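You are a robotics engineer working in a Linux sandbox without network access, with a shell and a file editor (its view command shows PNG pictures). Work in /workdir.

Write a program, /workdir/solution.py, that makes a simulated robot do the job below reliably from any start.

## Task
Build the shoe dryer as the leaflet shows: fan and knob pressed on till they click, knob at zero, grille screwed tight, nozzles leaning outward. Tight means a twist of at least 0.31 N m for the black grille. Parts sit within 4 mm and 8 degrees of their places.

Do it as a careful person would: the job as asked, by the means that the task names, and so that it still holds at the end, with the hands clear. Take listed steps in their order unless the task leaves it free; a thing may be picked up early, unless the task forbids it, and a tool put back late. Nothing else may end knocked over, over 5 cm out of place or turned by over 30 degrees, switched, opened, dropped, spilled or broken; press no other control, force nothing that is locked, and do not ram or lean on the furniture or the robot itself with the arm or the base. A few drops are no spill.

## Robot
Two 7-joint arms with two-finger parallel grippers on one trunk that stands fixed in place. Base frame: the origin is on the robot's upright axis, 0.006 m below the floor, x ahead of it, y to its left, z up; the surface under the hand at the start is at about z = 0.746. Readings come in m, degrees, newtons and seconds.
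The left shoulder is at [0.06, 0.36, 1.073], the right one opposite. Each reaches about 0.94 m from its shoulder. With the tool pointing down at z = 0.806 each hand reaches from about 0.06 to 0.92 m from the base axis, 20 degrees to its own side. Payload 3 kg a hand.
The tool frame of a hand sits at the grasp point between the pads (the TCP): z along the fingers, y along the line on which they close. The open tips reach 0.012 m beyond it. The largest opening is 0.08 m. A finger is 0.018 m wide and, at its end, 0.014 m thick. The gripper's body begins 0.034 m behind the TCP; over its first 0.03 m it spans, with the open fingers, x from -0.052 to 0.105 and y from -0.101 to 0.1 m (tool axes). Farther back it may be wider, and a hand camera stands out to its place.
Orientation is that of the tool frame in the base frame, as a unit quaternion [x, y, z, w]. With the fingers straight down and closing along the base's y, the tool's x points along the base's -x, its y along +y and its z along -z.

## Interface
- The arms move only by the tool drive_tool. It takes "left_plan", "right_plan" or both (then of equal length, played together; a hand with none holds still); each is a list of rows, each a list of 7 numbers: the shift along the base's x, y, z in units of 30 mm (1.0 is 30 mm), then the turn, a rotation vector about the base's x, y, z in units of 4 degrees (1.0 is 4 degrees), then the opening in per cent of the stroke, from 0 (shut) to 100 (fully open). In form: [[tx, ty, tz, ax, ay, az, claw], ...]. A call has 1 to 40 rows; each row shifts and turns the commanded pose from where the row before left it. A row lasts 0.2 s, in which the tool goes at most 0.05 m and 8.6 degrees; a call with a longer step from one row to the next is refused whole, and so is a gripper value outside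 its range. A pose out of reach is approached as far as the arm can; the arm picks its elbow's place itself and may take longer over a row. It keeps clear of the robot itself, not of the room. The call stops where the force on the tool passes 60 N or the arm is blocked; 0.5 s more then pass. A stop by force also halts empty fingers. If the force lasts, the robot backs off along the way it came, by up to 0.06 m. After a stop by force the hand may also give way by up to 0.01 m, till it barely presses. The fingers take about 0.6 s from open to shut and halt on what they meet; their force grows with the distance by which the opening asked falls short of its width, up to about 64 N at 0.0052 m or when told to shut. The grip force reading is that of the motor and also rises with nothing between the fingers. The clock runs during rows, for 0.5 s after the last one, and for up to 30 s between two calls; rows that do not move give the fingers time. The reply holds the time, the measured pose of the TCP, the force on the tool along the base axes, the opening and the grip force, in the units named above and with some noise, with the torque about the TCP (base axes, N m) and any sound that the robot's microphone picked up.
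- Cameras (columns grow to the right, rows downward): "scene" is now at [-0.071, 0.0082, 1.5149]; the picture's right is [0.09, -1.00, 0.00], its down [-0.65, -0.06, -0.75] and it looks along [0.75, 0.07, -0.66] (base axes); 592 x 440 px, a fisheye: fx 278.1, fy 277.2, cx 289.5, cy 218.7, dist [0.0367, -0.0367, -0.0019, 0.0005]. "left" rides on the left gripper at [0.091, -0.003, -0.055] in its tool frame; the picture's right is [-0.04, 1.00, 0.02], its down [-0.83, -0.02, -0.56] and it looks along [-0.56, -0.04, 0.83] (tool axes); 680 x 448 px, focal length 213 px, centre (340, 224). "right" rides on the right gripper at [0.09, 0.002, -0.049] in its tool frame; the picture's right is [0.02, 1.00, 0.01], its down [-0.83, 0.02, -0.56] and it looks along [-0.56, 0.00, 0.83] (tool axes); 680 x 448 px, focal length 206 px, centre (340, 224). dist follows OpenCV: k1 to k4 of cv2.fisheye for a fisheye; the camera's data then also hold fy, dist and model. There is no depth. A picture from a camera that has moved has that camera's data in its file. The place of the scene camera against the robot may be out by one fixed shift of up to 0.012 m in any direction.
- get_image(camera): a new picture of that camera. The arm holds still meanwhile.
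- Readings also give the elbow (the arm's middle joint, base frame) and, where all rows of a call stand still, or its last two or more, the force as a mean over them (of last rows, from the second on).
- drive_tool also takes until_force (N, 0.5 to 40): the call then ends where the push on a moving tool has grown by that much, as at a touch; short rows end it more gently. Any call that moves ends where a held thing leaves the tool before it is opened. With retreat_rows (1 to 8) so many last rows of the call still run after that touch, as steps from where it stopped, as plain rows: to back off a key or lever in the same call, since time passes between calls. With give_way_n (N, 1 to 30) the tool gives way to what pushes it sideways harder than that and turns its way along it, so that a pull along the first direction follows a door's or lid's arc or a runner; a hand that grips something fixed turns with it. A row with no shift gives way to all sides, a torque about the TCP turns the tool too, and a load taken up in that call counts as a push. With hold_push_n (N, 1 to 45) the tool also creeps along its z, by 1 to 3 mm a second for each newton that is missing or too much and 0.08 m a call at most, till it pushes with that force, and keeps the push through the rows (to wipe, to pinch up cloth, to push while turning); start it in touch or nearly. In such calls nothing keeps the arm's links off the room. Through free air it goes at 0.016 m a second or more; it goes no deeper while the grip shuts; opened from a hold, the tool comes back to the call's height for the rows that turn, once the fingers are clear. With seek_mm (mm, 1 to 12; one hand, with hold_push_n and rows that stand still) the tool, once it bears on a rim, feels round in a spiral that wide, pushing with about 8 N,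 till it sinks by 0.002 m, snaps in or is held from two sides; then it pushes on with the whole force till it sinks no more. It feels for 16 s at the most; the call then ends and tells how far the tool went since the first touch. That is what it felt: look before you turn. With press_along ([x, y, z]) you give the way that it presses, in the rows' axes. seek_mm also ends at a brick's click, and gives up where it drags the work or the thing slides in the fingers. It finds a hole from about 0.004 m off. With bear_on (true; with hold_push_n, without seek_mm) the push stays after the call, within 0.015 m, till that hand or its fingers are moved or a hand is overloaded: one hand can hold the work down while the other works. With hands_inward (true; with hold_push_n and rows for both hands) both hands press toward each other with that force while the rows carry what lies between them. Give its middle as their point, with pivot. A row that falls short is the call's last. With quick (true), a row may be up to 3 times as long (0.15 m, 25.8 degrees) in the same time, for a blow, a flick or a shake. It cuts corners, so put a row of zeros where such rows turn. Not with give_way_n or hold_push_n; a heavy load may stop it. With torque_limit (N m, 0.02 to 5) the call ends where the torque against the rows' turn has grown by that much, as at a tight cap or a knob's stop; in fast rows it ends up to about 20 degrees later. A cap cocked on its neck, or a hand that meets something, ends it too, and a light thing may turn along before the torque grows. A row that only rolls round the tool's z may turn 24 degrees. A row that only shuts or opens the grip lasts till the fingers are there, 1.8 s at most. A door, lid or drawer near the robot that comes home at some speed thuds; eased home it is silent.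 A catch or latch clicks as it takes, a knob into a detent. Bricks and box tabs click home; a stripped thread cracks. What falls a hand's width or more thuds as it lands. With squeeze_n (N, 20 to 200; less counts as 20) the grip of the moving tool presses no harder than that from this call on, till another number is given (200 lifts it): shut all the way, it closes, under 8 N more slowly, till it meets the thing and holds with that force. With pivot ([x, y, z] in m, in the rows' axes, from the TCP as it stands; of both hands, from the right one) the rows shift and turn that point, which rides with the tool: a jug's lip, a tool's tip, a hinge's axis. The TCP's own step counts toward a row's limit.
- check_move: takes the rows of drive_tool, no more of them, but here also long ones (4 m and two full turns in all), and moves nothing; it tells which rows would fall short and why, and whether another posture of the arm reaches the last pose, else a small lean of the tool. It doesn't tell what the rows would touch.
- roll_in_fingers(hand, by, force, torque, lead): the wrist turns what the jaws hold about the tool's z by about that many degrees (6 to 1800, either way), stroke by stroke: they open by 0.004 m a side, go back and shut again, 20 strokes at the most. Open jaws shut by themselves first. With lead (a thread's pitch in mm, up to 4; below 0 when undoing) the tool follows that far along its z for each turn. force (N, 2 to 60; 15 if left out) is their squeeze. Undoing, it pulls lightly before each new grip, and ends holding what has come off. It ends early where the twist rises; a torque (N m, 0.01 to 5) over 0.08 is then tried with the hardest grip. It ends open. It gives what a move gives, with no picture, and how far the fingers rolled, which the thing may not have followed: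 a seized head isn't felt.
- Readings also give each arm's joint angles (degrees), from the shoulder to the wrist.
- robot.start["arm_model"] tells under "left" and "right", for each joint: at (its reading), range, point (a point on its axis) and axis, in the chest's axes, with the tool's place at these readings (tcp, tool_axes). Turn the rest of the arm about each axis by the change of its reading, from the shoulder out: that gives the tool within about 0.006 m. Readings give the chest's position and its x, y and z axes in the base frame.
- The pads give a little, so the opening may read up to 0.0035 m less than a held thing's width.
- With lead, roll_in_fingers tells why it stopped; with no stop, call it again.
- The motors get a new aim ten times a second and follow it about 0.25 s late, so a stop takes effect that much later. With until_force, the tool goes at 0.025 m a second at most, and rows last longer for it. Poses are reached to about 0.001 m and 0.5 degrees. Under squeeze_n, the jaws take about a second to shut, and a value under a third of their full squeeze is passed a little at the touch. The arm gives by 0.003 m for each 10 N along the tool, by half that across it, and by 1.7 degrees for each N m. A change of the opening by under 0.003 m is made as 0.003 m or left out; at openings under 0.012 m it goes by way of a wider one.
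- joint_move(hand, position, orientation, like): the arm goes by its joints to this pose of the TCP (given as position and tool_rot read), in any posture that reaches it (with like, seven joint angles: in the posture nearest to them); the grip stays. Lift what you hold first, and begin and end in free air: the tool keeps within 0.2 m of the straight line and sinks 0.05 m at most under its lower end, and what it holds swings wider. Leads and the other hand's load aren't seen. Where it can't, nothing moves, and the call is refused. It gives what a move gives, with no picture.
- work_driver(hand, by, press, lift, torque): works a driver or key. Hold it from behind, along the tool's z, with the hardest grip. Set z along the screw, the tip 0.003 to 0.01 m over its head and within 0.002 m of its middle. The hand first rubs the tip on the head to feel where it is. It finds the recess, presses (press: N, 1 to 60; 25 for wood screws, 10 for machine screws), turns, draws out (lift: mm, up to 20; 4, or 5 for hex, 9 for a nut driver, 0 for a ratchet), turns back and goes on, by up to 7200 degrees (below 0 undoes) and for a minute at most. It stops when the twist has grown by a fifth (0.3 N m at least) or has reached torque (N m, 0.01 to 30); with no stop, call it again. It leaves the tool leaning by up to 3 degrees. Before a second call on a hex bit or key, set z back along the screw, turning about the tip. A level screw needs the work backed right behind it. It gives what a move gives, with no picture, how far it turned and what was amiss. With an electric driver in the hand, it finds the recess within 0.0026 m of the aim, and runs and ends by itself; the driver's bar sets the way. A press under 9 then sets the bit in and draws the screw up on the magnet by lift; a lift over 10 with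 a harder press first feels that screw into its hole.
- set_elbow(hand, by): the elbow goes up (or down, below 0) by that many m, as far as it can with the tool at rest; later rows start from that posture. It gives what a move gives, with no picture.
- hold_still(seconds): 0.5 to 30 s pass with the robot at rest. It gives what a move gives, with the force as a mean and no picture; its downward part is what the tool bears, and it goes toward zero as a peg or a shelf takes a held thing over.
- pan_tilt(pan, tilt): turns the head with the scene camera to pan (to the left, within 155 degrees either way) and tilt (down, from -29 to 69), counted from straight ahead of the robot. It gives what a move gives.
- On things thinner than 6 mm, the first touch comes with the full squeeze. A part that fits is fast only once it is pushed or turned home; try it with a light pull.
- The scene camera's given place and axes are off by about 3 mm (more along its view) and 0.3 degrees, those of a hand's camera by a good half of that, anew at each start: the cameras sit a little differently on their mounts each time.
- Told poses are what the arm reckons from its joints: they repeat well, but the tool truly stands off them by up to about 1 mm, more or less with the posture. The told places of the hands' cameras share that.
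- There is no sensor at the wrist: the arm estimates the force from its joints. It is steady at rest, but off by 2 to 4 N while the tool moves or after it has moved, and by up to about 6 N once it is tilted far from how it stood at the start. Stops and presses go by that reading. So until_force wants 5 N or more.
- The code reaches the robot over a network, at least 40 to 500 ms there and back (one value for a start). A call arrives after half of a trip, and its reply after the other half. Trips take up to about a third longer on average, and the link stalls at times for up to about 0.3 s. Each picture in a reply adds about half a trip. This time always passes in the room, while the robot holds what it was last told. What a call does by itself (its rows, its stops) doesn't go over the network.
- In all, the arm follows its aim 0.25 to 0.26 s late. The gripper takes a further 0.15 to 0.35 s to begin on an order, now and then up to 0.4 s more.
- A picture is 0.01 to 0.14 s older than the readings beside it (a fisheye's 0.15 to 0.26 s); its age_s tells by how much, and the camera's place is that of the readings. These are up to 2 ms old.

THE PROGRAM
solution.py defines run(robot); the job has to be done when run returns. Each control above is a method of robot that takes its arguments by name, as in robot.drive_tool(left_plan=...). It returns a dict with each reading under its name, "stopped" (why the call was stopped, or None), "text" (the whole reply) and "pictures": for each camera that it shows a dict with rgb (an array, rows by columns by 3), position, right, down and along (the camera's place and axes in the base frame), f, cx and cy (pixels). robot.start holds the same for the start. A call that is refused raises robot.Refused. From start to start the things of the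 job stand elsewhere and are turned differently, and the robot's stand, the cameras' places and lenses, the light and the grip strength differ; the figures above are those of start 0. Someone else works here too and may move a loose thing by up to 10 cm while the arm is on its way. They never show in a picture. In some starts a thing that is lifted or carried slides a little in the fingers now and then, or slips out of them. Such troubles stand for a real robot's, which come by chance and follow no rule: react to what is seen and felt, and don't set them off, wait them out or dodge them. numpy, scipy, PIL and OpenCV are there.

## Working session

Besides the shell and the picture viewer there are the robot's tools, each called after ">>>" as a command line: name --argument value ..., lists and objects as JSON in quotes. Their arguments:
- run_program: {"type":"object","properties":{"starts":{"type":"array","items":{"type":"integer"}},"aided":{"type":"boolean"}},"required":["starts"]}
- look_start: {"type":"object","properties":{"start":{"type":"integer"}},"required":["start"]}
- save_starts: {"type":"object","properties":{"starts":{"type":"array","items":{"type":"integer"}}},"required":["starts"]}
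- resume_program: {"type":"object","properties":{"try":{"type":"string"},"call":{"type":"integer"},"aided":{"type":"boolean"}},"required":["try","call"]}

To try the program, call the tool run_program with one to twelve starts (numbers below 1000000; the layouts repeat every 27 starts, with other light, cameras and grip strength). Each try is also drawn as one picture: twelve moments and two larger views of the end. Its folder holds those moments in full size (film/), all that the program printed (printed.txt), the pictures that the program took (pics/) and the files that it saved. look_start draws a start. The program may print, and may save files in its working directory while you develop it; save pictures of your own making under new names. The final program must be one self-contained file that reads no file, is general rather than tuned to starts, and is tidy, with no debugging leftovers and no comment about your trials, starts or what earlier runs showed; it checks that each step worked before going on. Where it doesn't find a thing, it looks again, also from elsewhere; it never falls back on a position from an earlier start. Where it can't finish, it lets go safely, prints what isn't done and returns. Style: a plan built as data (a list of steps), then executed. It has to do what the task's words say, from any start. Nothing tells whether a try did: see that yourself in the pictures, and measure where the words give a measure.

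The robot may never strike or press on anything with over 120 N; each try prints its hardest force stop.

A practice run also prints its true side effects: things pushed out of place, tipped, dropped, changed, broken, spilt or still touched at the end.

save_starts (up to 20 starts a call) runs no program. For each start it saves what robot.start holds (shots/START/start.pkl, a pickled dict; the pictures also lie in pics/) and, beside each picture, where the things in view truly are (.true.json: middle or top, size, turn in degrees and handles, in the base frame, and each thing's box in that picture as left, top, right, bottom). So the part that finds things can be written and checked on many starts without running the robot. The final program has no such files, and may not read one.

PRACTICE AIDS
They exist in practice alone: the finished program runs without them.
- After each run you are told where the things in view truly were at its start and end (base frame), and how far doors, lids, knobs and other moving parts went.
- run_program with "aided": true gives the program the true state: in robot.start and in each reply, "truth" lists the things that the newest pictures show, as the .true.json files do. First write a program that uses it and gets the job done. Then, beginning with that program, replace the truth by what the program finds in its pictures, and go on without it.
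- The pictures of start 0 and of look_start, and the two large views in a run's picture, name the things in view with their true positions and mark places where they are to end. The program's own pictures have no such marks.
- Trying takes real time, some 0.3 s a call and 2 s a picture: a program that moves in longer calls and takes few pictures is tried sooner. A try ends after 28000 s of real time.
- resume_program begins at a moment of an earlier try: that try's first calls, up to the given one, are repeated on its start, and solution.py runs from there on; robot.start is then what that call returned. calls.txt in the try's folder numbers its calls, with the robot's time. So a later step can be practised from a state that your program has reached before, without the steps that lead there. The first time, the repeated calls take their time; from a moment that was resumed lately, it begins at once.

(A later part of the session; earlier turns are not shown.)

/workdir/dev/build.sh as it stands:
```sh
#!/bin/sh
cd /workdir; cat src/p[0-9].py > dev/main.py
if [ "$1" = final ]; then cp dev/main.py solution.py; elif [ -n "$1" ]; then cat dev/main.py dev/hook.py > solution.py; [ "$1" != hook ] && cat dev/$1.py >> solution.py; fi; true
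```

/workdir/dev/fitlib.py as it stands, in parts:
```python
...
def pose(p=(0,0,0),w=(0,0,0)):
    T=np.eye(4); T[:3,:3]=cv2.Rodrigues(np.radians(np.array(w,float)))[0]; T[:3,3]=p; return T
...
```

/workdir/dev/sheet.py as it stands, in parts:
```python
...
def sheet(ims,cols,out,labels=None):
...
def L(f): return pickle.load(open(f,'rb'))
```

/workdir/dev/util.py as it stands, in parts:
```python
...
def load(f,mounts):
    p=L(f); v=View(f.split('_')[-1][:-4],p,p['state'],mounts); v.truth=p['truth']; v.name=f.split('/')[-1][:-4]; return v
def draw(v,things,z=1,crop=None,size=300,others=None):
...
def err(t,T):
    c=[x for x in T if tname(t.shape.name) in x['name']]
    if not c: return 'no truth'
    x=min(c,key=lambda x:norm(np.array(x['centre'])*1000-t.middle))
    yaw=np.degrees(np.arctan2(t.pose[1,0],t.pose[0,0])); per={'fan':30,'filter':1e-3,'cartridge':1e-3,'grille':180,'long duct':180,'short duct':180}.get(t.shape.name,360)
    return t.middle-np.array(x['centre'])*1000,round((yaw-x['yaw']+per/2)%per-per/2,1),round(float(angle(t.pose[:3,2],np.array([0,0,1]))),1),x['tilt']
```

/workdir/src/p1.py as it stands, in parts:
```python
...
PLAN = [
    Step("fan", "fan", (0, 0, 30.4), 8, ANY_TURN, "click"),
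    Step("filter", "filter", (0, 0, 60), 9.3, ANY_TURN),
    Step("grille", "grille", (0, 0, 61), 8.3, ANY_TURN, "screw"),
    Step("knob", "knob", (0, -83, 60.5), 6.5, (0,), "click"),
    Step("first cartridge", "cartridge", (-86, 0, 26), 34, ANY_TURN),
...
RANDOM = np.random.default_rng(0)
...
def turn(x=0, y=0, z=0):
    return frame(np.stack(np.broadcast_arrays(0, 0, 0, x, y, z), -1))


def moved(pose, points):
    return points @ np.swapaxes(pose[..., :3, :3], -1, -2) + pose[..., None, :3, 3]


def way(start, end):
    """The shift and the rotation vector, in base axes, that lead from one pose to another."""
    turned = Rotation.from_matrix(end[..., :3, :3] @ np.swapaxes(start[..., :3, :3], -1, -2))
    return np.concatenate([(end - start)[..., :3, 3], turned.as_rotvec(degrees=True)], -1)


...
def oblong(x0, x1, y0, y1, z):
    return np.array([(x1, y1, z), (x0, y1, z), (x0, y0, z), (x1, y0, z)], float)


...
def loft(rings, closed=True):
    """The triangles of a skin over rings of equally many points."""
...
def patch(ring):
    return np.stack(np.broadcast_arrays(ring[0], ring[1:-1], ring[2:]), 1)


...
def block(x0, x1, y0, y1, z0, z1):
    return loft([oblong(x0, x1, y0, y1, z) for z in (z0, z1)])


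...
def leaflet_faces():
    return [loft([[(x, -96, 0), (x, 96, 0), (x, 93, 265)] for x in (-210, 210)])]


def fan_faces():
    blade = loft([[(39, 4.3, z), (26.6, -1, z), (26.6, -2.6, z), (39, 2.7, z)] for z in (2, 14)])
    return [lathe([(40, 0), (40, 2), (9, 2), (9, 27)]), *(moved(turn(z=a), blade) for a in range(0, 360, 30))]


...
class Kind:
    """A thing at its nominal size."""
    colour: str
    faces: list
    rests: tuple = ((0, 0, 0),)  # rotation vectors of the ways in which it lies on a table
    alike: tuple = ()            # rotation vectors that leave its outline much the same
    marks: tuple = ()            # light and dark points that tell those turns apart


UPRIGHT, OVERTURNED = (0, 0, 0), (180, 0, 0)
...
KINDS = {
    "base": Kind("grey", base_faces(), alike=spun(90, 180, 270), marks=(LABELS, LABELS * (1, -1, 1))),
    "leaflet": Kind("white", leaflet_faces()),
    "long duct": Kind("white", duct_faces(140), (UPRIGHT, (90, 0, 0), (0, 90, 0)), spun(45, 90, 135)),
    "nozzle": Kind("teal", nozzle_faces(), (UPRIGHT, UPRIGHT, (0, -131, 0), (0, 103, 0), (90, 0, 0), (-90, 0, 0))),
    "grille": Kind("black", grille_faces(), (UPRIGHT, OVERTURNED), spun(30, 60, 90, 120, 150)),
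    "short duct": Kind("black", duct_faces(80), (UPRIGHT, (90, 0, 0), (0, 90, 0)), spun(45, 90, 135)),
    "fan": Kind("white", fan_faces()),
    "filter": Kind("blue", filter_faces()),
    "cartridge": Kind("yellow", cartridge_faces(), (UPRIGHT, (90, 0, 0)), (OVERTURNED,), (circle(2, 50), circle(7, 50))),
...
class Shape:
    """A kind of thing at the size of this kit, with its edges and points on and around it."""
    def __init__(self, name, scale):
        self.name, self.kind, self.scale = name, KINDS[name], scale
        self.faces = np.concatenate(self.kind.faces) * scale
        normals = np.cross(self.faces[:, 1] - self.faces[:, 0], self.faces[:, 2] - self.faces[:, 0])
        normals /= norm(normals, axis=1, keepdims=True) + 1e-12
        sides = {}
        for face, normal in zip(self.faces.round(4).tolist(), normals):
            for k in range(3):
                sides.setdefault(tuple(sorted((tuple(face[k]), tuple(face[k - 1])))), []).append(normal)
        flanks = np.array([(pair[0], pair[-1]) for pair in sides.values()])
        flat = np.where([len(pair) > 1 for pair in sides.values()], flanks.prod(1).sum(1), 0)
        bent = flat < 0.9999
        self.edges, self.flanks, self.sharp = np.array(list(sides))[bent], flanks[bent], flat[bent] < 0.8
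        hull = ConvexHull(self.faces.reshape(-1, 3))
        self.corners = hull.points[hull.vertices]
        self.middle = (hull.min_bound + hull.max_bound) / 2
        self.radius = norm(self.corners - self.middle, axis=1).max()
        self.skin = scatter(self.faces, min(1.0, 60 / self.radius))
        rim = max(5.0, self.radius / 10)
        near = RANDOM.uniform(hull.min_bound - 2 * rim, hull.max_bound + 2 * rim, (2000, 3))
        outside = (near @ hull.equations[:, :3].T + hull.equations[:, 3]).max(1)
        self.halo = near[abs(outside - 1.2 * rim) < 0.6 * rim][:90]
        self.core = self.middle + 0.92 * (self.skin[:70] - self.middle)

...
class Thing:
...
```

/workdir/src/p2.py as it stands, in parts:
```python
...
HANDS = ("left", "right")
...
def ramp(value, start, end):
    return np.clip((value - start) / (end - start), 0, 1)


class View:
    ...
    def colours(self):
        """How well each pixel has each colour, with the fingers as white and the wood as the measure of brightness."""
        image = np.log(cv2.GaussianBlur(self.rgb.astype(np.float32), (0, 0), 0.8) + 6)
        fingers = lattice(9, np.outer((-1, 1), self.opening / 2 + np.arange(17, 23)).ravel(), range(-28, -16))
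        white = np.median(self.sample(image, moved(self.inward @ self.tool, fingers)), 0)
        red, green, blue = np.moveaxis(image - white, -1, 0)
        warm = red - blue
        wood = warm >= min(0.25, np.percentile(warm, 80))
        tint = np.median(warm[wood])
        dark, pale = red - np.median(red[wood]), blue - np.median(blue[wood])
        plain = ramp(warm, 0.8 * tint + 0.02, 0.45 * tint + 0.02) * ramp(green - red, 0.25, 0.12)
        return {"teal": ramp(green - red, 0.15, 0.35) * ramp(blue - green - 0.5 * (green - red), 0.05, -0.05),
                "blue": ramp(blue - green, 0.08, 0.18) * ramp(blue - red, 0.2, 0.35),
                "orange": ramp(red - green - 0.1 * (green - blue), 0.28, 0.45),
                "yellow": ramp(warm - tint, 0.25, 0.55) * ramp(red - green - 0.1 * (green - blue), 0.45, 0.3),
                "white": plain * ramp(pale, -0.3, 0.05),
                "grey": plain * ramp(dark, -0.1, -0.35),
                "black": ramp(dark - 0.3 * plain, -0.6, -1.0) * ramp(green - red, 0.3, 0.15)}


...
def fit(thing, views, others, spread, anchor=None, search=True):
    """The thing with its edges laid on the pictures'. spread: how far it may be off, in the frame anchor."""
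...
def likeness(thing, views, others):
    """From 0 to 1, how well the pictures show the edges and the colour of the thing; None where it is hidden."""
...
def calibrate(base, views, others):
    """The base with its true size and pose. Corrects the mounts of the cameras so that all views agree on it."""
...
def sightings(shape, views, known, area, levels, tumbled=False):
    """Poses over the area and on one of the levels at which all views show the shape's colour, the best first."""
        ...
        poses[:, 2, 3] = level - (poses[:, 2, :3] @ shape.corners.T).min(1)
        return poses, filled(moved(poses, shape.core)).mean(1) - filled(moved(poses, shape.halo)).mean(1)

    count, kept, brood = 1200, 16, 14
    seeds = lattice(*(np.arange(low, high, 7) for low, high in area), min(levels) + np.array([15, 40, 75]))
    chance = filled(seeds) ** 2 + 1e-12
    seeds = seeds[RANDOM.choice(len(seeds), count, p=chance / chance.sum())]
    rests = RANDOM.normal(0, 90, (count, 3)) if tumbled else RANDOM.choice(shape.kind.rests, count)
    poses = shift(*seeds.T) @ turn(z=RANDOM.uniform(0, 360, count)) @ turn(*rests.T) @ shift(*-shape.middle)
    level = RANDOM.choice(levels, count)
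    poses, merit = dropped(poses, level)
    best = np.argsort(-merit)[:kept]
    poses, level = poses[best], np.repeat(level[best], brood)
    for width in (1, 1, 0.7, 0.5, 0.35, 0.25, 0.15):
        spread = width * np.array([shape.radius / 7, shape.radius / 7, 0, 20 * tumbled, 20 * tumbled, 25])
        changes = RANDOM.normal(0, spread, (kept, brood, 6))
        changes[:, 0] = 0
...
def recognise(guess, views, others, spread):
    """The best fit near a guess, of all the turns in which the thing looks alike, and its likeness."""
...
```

View /workdir/view/a.png

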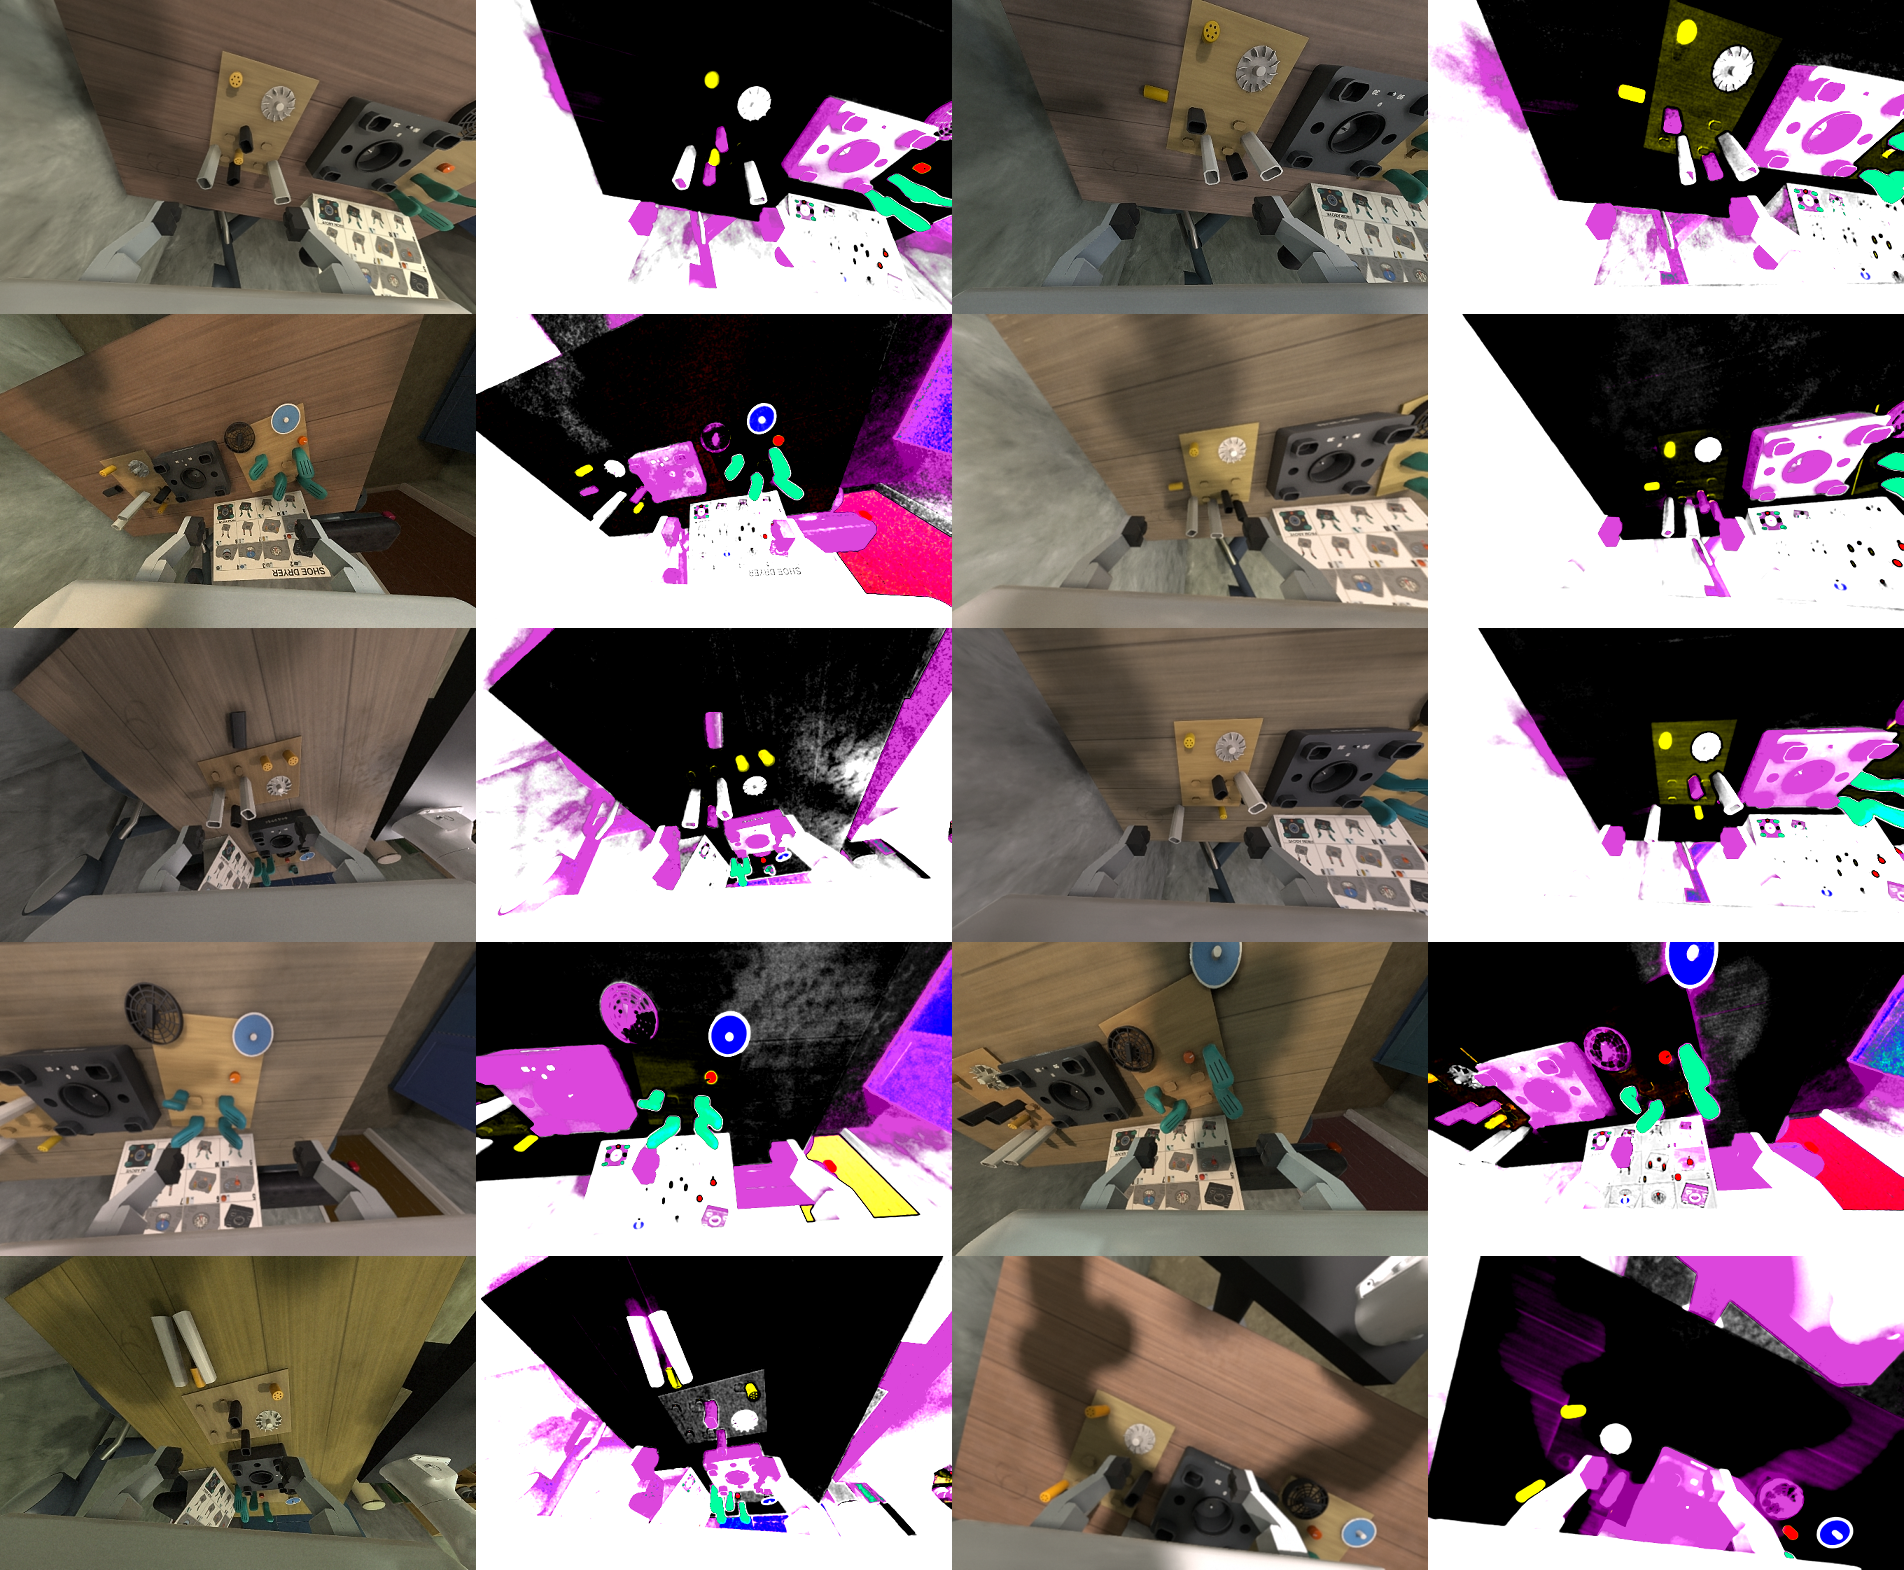

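```bash
cd /workdir/src; python - <<'E'
s=open('p2.py').read()
s=s.replace('''                "grey": plain''','''                "paper": cv2.morphologyEx(plain * ramp(dark, 0, 0.25), cv2.MORPH_CLOSE, np.ones((25, 25))),
                "grey": plain''')
s=s.replace('''                "black": ramp(dark - 0.3 * plain, -0.6, -1.0) * ramp(green - red, 0.3, 0.15)}''','''                "black": cv2.morphologyEx(black, cv2.MORPH_CLOSE, np.ones((5, 5)))}''')
s=s.replace('''        return {"teal"''','''        shaded = red - cv2.morphologyEx(red, cv2.MORPH_CLOSE, np.ones((45, 45)))
        black = ramp(dark + shaded - 0.6 * plain, -0.9, -1.5) * ramp(green - red, 0.3, 0.15)
        return {"teal"''')
open('p2.py','w').write(s)
s=open('p1.py').read()
s=s.replace('Kind("white", leaflet','Kind("paper", leaflet')
open('p1.py','w').write(s)
E
../dev/build.sh; cd ../dev; cat > t3.py <<'E'
from util import *
from collections import Counter
def go(s):
    out=[]; P=lambda *a: out.append(' '.join(map(str,a)))
    M={h:np.eye(4) for h in HANDS}; V=[load(f,M) for f in sorted(glob.glob(f'../runs/012_start{s}/[A-O]_*.pkl'))]
    T=[t for v in V for t in v.truth]; t0=time.time()
    O=[v for v in V if v.name[0]=='O']
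    c=sightings(Shape('base',.96),O,[],((350,1000),(-500,600)),(740,))
    r=[recognise(g,O,[],np.array([8,8,6,.1,.1,8])) for g in c[:3]]
    q,base=max(r,key=lambda x:x[0]); P('==',s,np.round([x[0] for x in r],2),err(base,T),round(time.time()-t0,1))
    base=calibrate(base,O,[])
    base=calibrate(base,V,[]); P('cal',err(base,T),round(base.shape.scale,4),[t['size'][0]/.24 for t in T if 'base' in t['name']][0],*[way(np.eye(4),M[h]) for h in HANDS],round(time.time()-t0,1))
    known=[base]; x,y,z=base.pose[:3,3]
    need=Counter(st.kind for st in PLAN); need['leaflet']=1
    for k in KINDS:
        sh=Shape(k,1 if k=='leaflet' else base.shape.scale)
        for i in range(need[k]+(k not in('base','leaflet'))):
            t0=time.time()
            c=sightings(sh,V,known,((x-350,x+450),(y-650,y+650)),(z,) if k=='leaflet' else (z,z+8)); t1=time.time()
            r=[recognise(g,V,known,np.array([15,15,1,2,.1,6] if k=='leaflet' else [3,3,3,4,4,10])) for g in c[:2]]
            if i>=need[k]:
                if r: P('   extra',np.round([x[0] for x in r],2))
                continue
            if not r: P(k,'NONE'); continue
            q,t=max(r,key=lambda x:x[0]); known.append(t)
            P(k,np.round([x[0] for x in r],2),*err(t,T),round(t1-t0,1),round(time.time()-t1,1))
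    pickle.dump((M,[(t.shape.name,t.shape.scale,t.pose) for t in known]),open(f'/tmp/k{s}.pkl','wb'))
    return '\n'.join(out),[draw(v,known) for v in V if v.name in('A_left','A_right','O_left')]
if __name__=='__main__':
    from multiprocessing import Pool
    R=Pool(2).map(go,list(map(int,sys.argv[1:])))
    for t,_ in R: print(t)
    sheet(sum([r[1] for r in R],[]),3,'a')
E
time python t3.py 2 23
```

```text
== 2 [0.44 0.11] (array([ 6.41,  2.26, -5.59]), np.float64(-0.5), 0.1, 0) 0.4
cal (array([0.64, 0.64, 1.3 ]), np.float64(-0.4), 0.0, 0) 0.9285 0.9291666666666667 [ 1.07  1.87 -3.32 -0.05 -0.12  0.08] [ 1.67 -2.33  0.59 -0.21  0.   -0.07] 0.7
leaflet [0.57 0.27] n o   t r u t h 0.6 0.2
long duct [0.72 0.64] [ 0.07 -0.43  0.56] 0.3 0.1 0 0.3 0.5
long duct [0.65 0.41] [0.11 0.46 0.37] 0.0 0.2 0 0.3 0.4
   extra [0.41 0.37]
nozzle [0.52 0.59] [ 0.01 -0.38  1.16] -1.2 1.0 0 0.3 0.1
nozzle [0.52 0.6 ] [1.13 0.72 0.29] -0.1 1.2 0 0.3 0.1
nozzle [0.55 0.17] [0.76 0.78 0.68] -0.0 1.0 0 0.3 0.1
nozzle [0.52 0.25] [ 0.99 -0.45  0.62] -3.2 1.0 0 0.3 0.1
   extra [0.01 0.05]
grille [0.45 0.55] [ 0.75  0.72 -1.11] 0.3 6.0 6 0.3 2.5
   extra [0.07 0.08]
short duct [0.58 0.51] [-0.33  0.54  0.92] 1.0 0.0 0 0.3 0.3
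short duct [0.51 0.37] [0.01 0.48 0.83] 0.5 0.1 0 0.3 0.3
   extra [0.23 0.25]
fan [0.63 0.63] [-0.32  0.43 -0.04] 2.7 0.5 0 0.3 0.2
   extra [0.28 0.24]
filter [0.84] [0.73 1.01 0.57] 0.0 0.2 0 0.3 0.1
   extra [0.14 0.19]
cartridge [0.78 0.75] [0.12 0.44 0.81] 0.0 1.2 0 0.3 0.1
cartridge [0.74] [-0.48  0.05  0.98] 0.0 1.1 0 0.3 0.0
knob [0.7  0.46] [ 0.1   0.47 -0.33] 6.4 4.6 0 0.3 0.7
   extra [0.01 0.01]
== 23 [0.47] (array([-1.36, -4.29,  5.5 ]), np.float64(0.8), 0.4, 0) 0.3
cal (array([-0.12,  0.05,  0.55]), np.float64(0.4), 0.0, 0) 0.9865 0.9874999999999999 [ 0.86 -0.23  2.11 -0.02 -0.07  0.17] [ 3.07 -2.1   0.7   0.09 -0.07 -0.  ] 0.6
leaflet [0.14 0.18] [ 75.77 127.6    0.48] 115.8 1.7 0 0.6 0.2
long duct [0.67 0.77] [-0.37 -0.36 -0.76] 9.4 90.1 90 0.3 0.3
long duct [0.18 0.26] [-20.04 883.13  60.51] -42.6 18.9 90 0.4 0.4
   extra [0.69 0.22]
nozzle [0.45 0.52] [0.21 0.74 0.04] -0.1 0.9 0 0.3 0.1
nozzle [0.47 0.54] [ 0.26 -0.12  0.52] 0.5 0.7 0 0.3 0.1
nozzle [0.46 0.21] [0.67 1.48 0.1 ] 0.4 1.1 0 0.3 0.1
nozzle [0.57 0.18] [ 0.91 -0.37  0.18] 0.3 0.5 0 0.3 0.2
   extra [0.03 0.02]
grille [0.39 0.39] [-0.    0.32 -1.17] -0.2 5.5 6 0.3 2.7
   extra [0.16 0.15]
short duct [0.52 0.63] [-0.36 -0.16  0.35] -0.2 0.1 0 0.3 0.3
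short duct [0.52 0.21] [-0.2   0.03  0.24] 0.3 0.1 0 0.3 0.4
   extra [0.2  0.27]
fan [0.68 0.68] [-0.78 -0.07  0.21] 3.0 0.4 0 0.3 0.2
   extra [0.16 0.14]
filter [0.77 0.77] [0.16 0.56 0.14] -0.0 6.3 6 0.3 0.2
   extra [0.22 0.21]
cartridge [0.72 0.73] [-0.45 -0.23 -0.96] -0.0 0.9 0 0.3 0.1
cartridge [0.68 0.66] [-0.85 -0.32 -1.11] 0.0 88.0 90 0.3 0.1
knob [0.37 0.61] [ 0.04  0.35 -0.37] 2.9 4.6 0 0.3 0.7
   extra [0 0]
real	0m18.958s
user	0m34.675s
sys	0m0.820s
```

View /workdir/view/a.png

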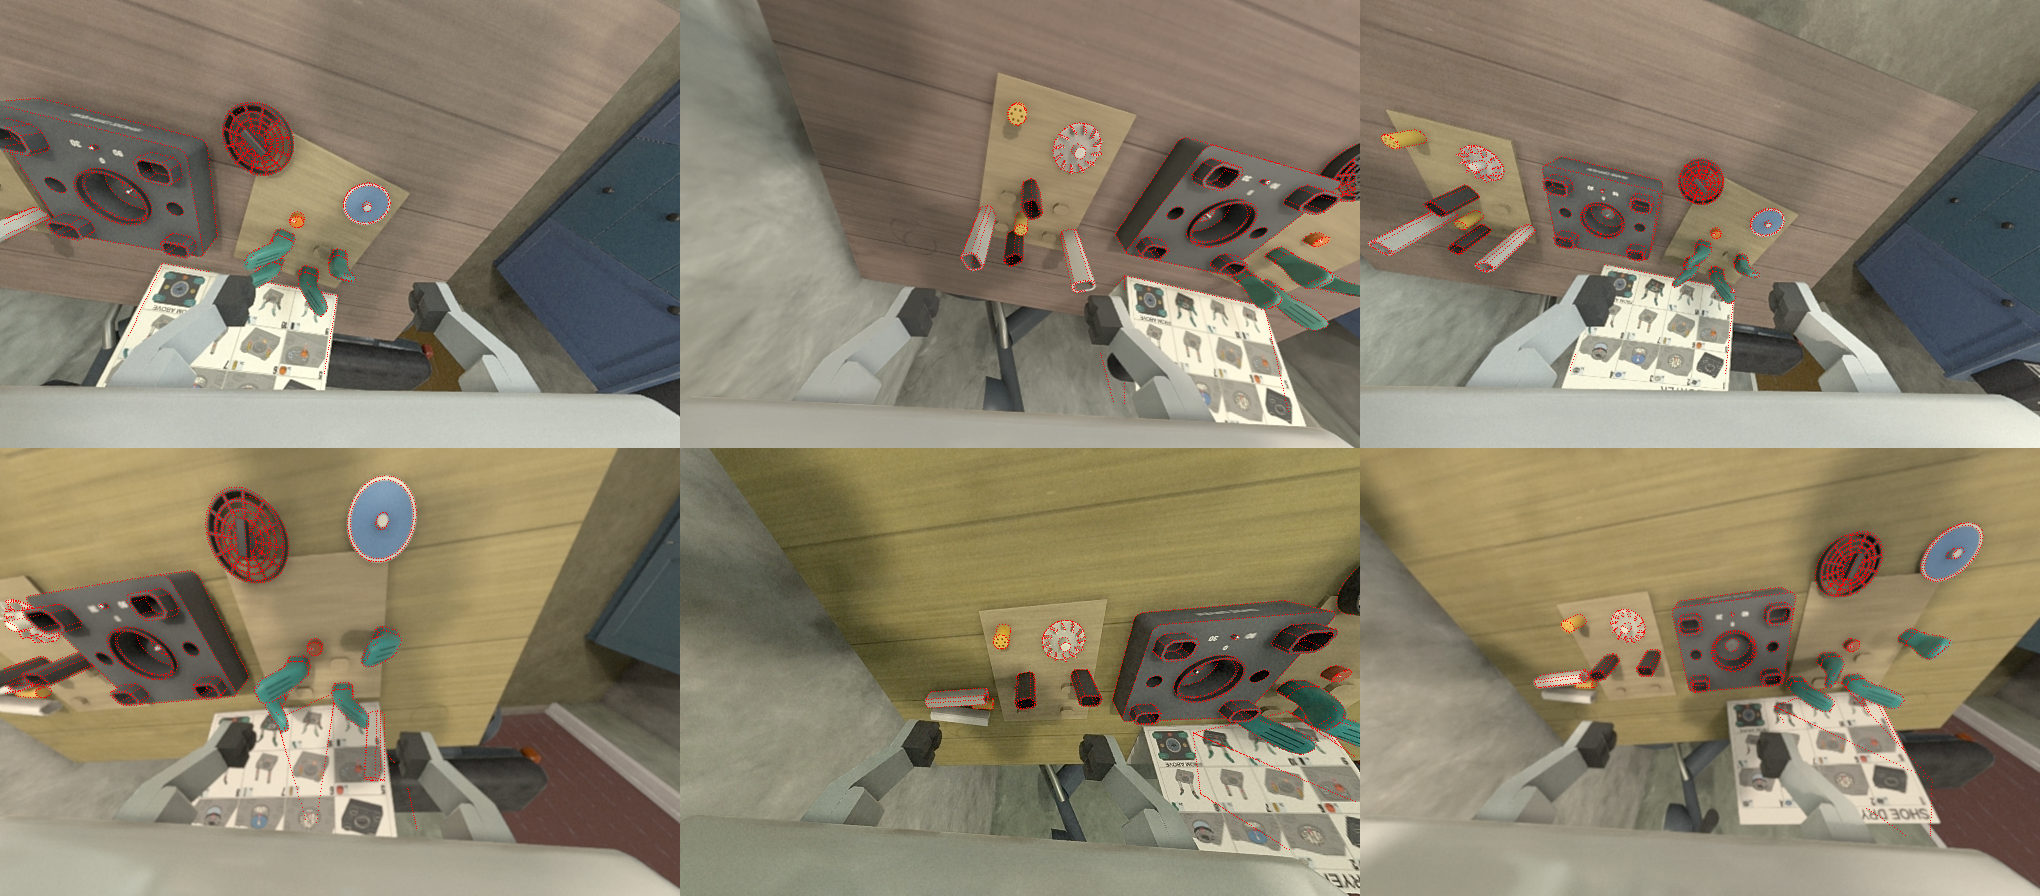

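```bash
cd /workdir/src; python - <<'E'
s=open('p1.py').read()
s=s.replace('''    return [loft([[(x, -96, 0), (x, 96, 0), (x, 93, 265)] for x in (-210, 210)])]''','''    return [moved(turn(y=-55), patch(oblong(0, 322, -210, 210, 0)))]''')
s=s.replace('''hull = ConvexHull(self.faces.reshape(-1, 3))''','''hull = ConvexHull(np.unique(self.faces.reshape(-1, 3), axis=0), qhull_options="QJ")''')
s=s.replace('patch(oblong(0, 322, -210, 210, 0))','block(0, 322, -210, 210, 0, 0.5)').replace(', qhull_options="QJ"','')
s=s.replace('''    marks: tuple = ()            # light and dark points that tell those turns apart
''','''    marks: tuple = ()            # light and dark points that tell those turns apart
    swing: float = 180           # how far it may stand turned, either way
''').replace('Kind("paper", leaflet_faces()),','Kind("paper", leaflet_faces(), swing=30),\n    "fan": Kind("white", fan_faces()),').replace('''135)),
    "fan": Kind("white", fan_faces()),''','135)),')
open('p1.py','w').write(s)
s=open('p2.py').read()
s=s.replace('turn(z=RANDOM.uniform(0, 360, count))','turn(z=shape.kind.swing * RANDOM.uniform(-1, 1, count))')
open('p2.py','w').write(s)
E
../dev/build.sh; cd ../dev; time python t3.py 2 23 4 5 8 9 12 16 24 > /tmp/o.txt; grep -E "^(==|cal|leaf)" /tmp/o.txt | cut -c1-200
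cat > t4.py <<'E'
from util import *
import main
ims=[]
for s in (2,23,4,5,8,9,12,16,24):
    M,K=L(f'/tmp/k{s}.pkl'); K=[Thing(Shape(n,c),p) for n,c,p in K]
    V=[load(f,M) for f in sorted(glob.glob(f'../runs/012_start{s}/[A-O]_*.pkl'))]
    r=[]
    for sc in np.arange(.92,1.05,.01):
        t=fit(Thing(Shape('leaflet',sc),K[1].pose),V,K[:1]+K[2:],np.array([10,10,2,.1,2,3])); r.append((likeness(t,V,K[:1]+K[2:]),sc,t))
    q,sc,t=max(r,key=lambda x:x[0]); print(s,q,sc,K[0].shape.scale,way(np.eye(4),t.pose),K[0].pose[2,3])
    ims+=[draw(v,[t]) for v in V if v.name=='E_left']
sheet(ims,3,'a')
E
python t4.py
```

```text
== 2 [0.44 0.1 ] (array([ 6.41,  2.4 , -5.53]), np.float64(-0.5), 0.2, 0) 0.4
cal (array([0.64, 0.64, 1.31]), np.float64(-0.4), 0.0, 0) 0.9285 0.9291666666666667 [ 1.08  1.86 -3.32 -0.05 -0.13  0.08] [ 1.67 -2.33  0.58 -0.21  0.   -0.07] 0.7
leaflet [0.66] n o   t r u t h 0.6 0.1
== 23 [0.48] (array([-1.32, -4.37,  5.51]), np.float64(0.8), 0.6, 0) 0.2
cal (array([-0.12,  0.05,  0.55]), np.float64(0.4), 0.0, 0) 0.9865 0.9874999999999999 [ 0.86 -0.22  2.12 -0.01 -0.07  0.17] [ 3.07 -2.09  0.71  0.09 -0.07 -0.  ] 0.6
leaflet [0.54 0.53] [ 3.43 -0.1  -5.17] 94.1 4.5 0 0.5 0.3
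== 4 [0.56] (array([ 3.55, -4.39, -5.75]), np.float64(-0.0), 0.2, 0) 0.3
cal (array([-0.04,  0.25,  0.54]), np.float64(-0.1), 0.1, 0) 0.961 0.9583333333333334 [-1.8   0.35  0.63 -0.08 -0.03 -0.06] [ 5.35 -1.2  -1.61 -0.06  0.11 -0.05] 0.6
leaflet [0.68 0.68] n o   t r u t h 0.6 0.2
== 5 [0.41 0.15] (array([-3.63,  2.47,  7.25]), np.float64(0.4), 0.3, 0) 0.4
cal (array([-0.24,  0.23,  2.6 ]), np.float64(0.4), 0.0, 0) 0.9936 0.9958333333333333 [ 0.09 -1.05 -3.45  0.01  0.05 -0.06] [ 0.58 -0.12  4.05  0.05 -0.02  0.15] 0.7
leaflet [0.7] [-1.32 -2.18  0.31] 92.1 2.8 0 0.5 0.1
== 8 [0.5  0.09] (array([ 4.75,  2.32, -6.37]), np.float64(-0.6), 0.3, 0) 0.4
cal (array([-0.63,  0.25,  1.34]), np.float64(-0.4), 0.0, 0) 0.9314 0.9333333333333333 [-0.6   1.27 -0.85  0.03 -0.48  0.3 ] [ 1.9   1.06 -0.14 -0.09  0.1  -0.46] 0.8
leaflet [0.39 0.45] [-2.85 -0.69  1.  ] 92.1 2.6 0 0.5 0.3
== 9 [0.23 0.14] (array([-0.34,  0.28,  0.92]), np.float64(-82.6), 0.1, 0) 0.4
cal (array([-0.51,  0.66,  0.62]), np.float64(-83.0), 0.0, 0) 0.946 0.9500000000000001 [-1.02  0.5   3.65 -0.02  0.15  0.08] [ 1.24 -1.27  1.52 -0.11  0.13 -0.19] 0.7
leaflet [0.55 0.54] n o   t r u t h 0.5 0.3
== 12 [0.35] (array([1.73, 1.82, 0.97]), np.float64(0.1), 0.1, 0) 0.3
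cal (array([0.29, 0.55, 2.62]), np.float64(0.3), 0.1, 0) 0.9284 0.9291666666666667 [ 0.96  1.33 -0.49 -0.07  0.12 -0.11] [-0.14 -1.37  1.33  0.07  0.17 -0.24] 0.6
leaflet [0.56] n o   t r u t h 0.5 0.2
== 16 [0.54 0.16] (array([-0.68,  0.59,  0.9 ]), np.float64(0.4), 0.5, 0) 0.4
cal (array([-0.38, -0.23,  1.22]), np.float64(0.4), 0.0, 0) 0.9453 0.9458333333333334 [0.48 2.27 0.67 0.25 0.05 0.07] [ 0.26 -0.41  0.31 -0.06 -0.08  0.12] 0.8
leaflet [0.18 0.58] [-4.07 -4.81  2.51] 89.9 1.9 0 0.5 0.3
== 24 [0.39 0.11 0.07] (array([-1.44, -1.33,  3.39]), np.float64(-0.5), 0.3, 0) 0.5
cal (array([ 0.42, -0.28,  0.74]), np.float64(-0.3), 0.0, 0) 0.972 0.9708333333333334 [-0.32  0.96  2.78 -0.18  0.11  0.19] [-0.04 -1.32  0.85 -0.03 -0.02 -0.07] 0.9
leaflet [0.23 0.19] [120.99 -21.77  -0.97] 33.9 2.0 0 0.5 0.3
2 0.6802482408908151 1.0 0.9285135306429915 [994.87 167.76 746.42   0.62  -3.33 -12.72] 742.8522273080227
23 0.5269017659852413 1.0100000000000002 0.9865350121622269 [842.63 523.36 738.72   3.86  -4.56  15.84] 748.6246613839777
4 0.8318355478841544 1.0 0.9610481666767423 [1003.29  132.02  735.51   -1.12   -4.63  -15.82] 732.6929839785984
5 0.7057071316741524 0.9800000000000001 0.993649486336103 [888.51 273.92 742.38   1.52  -4.46  14.47] 741.3666040115729
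8 0.6459910226018801 0.9900000000000001 0.9314114779926662 [872.48 170.65 738.52   1.26  -4.77   9.93] 736.7546417457862
9 0.5455903222200574 0.92 0.9459887704720032 [854.41 416.14 738.21   4.1   -4.64  10.46] 748.4157115131906
12 0.8851049820179653 1.0 0.9283658916579662 [827.85 237.77 751.39   0.05  -5.03   0.32] 746.1596977841988
16 0.9456202089735444 1.0 0.9452892040302032 [838.36 452.27 753.51   0.47  -5.1    7.62] 749.0437348622968
24 0.24884643711978482 0.92 0.9720377214057903 [990.02 600.38 743.63  -1.58  -1.52 -42.6 ] 748.4242363441427
real	1m25.298s
user	2m31.801s
sys	0m1.786s
```

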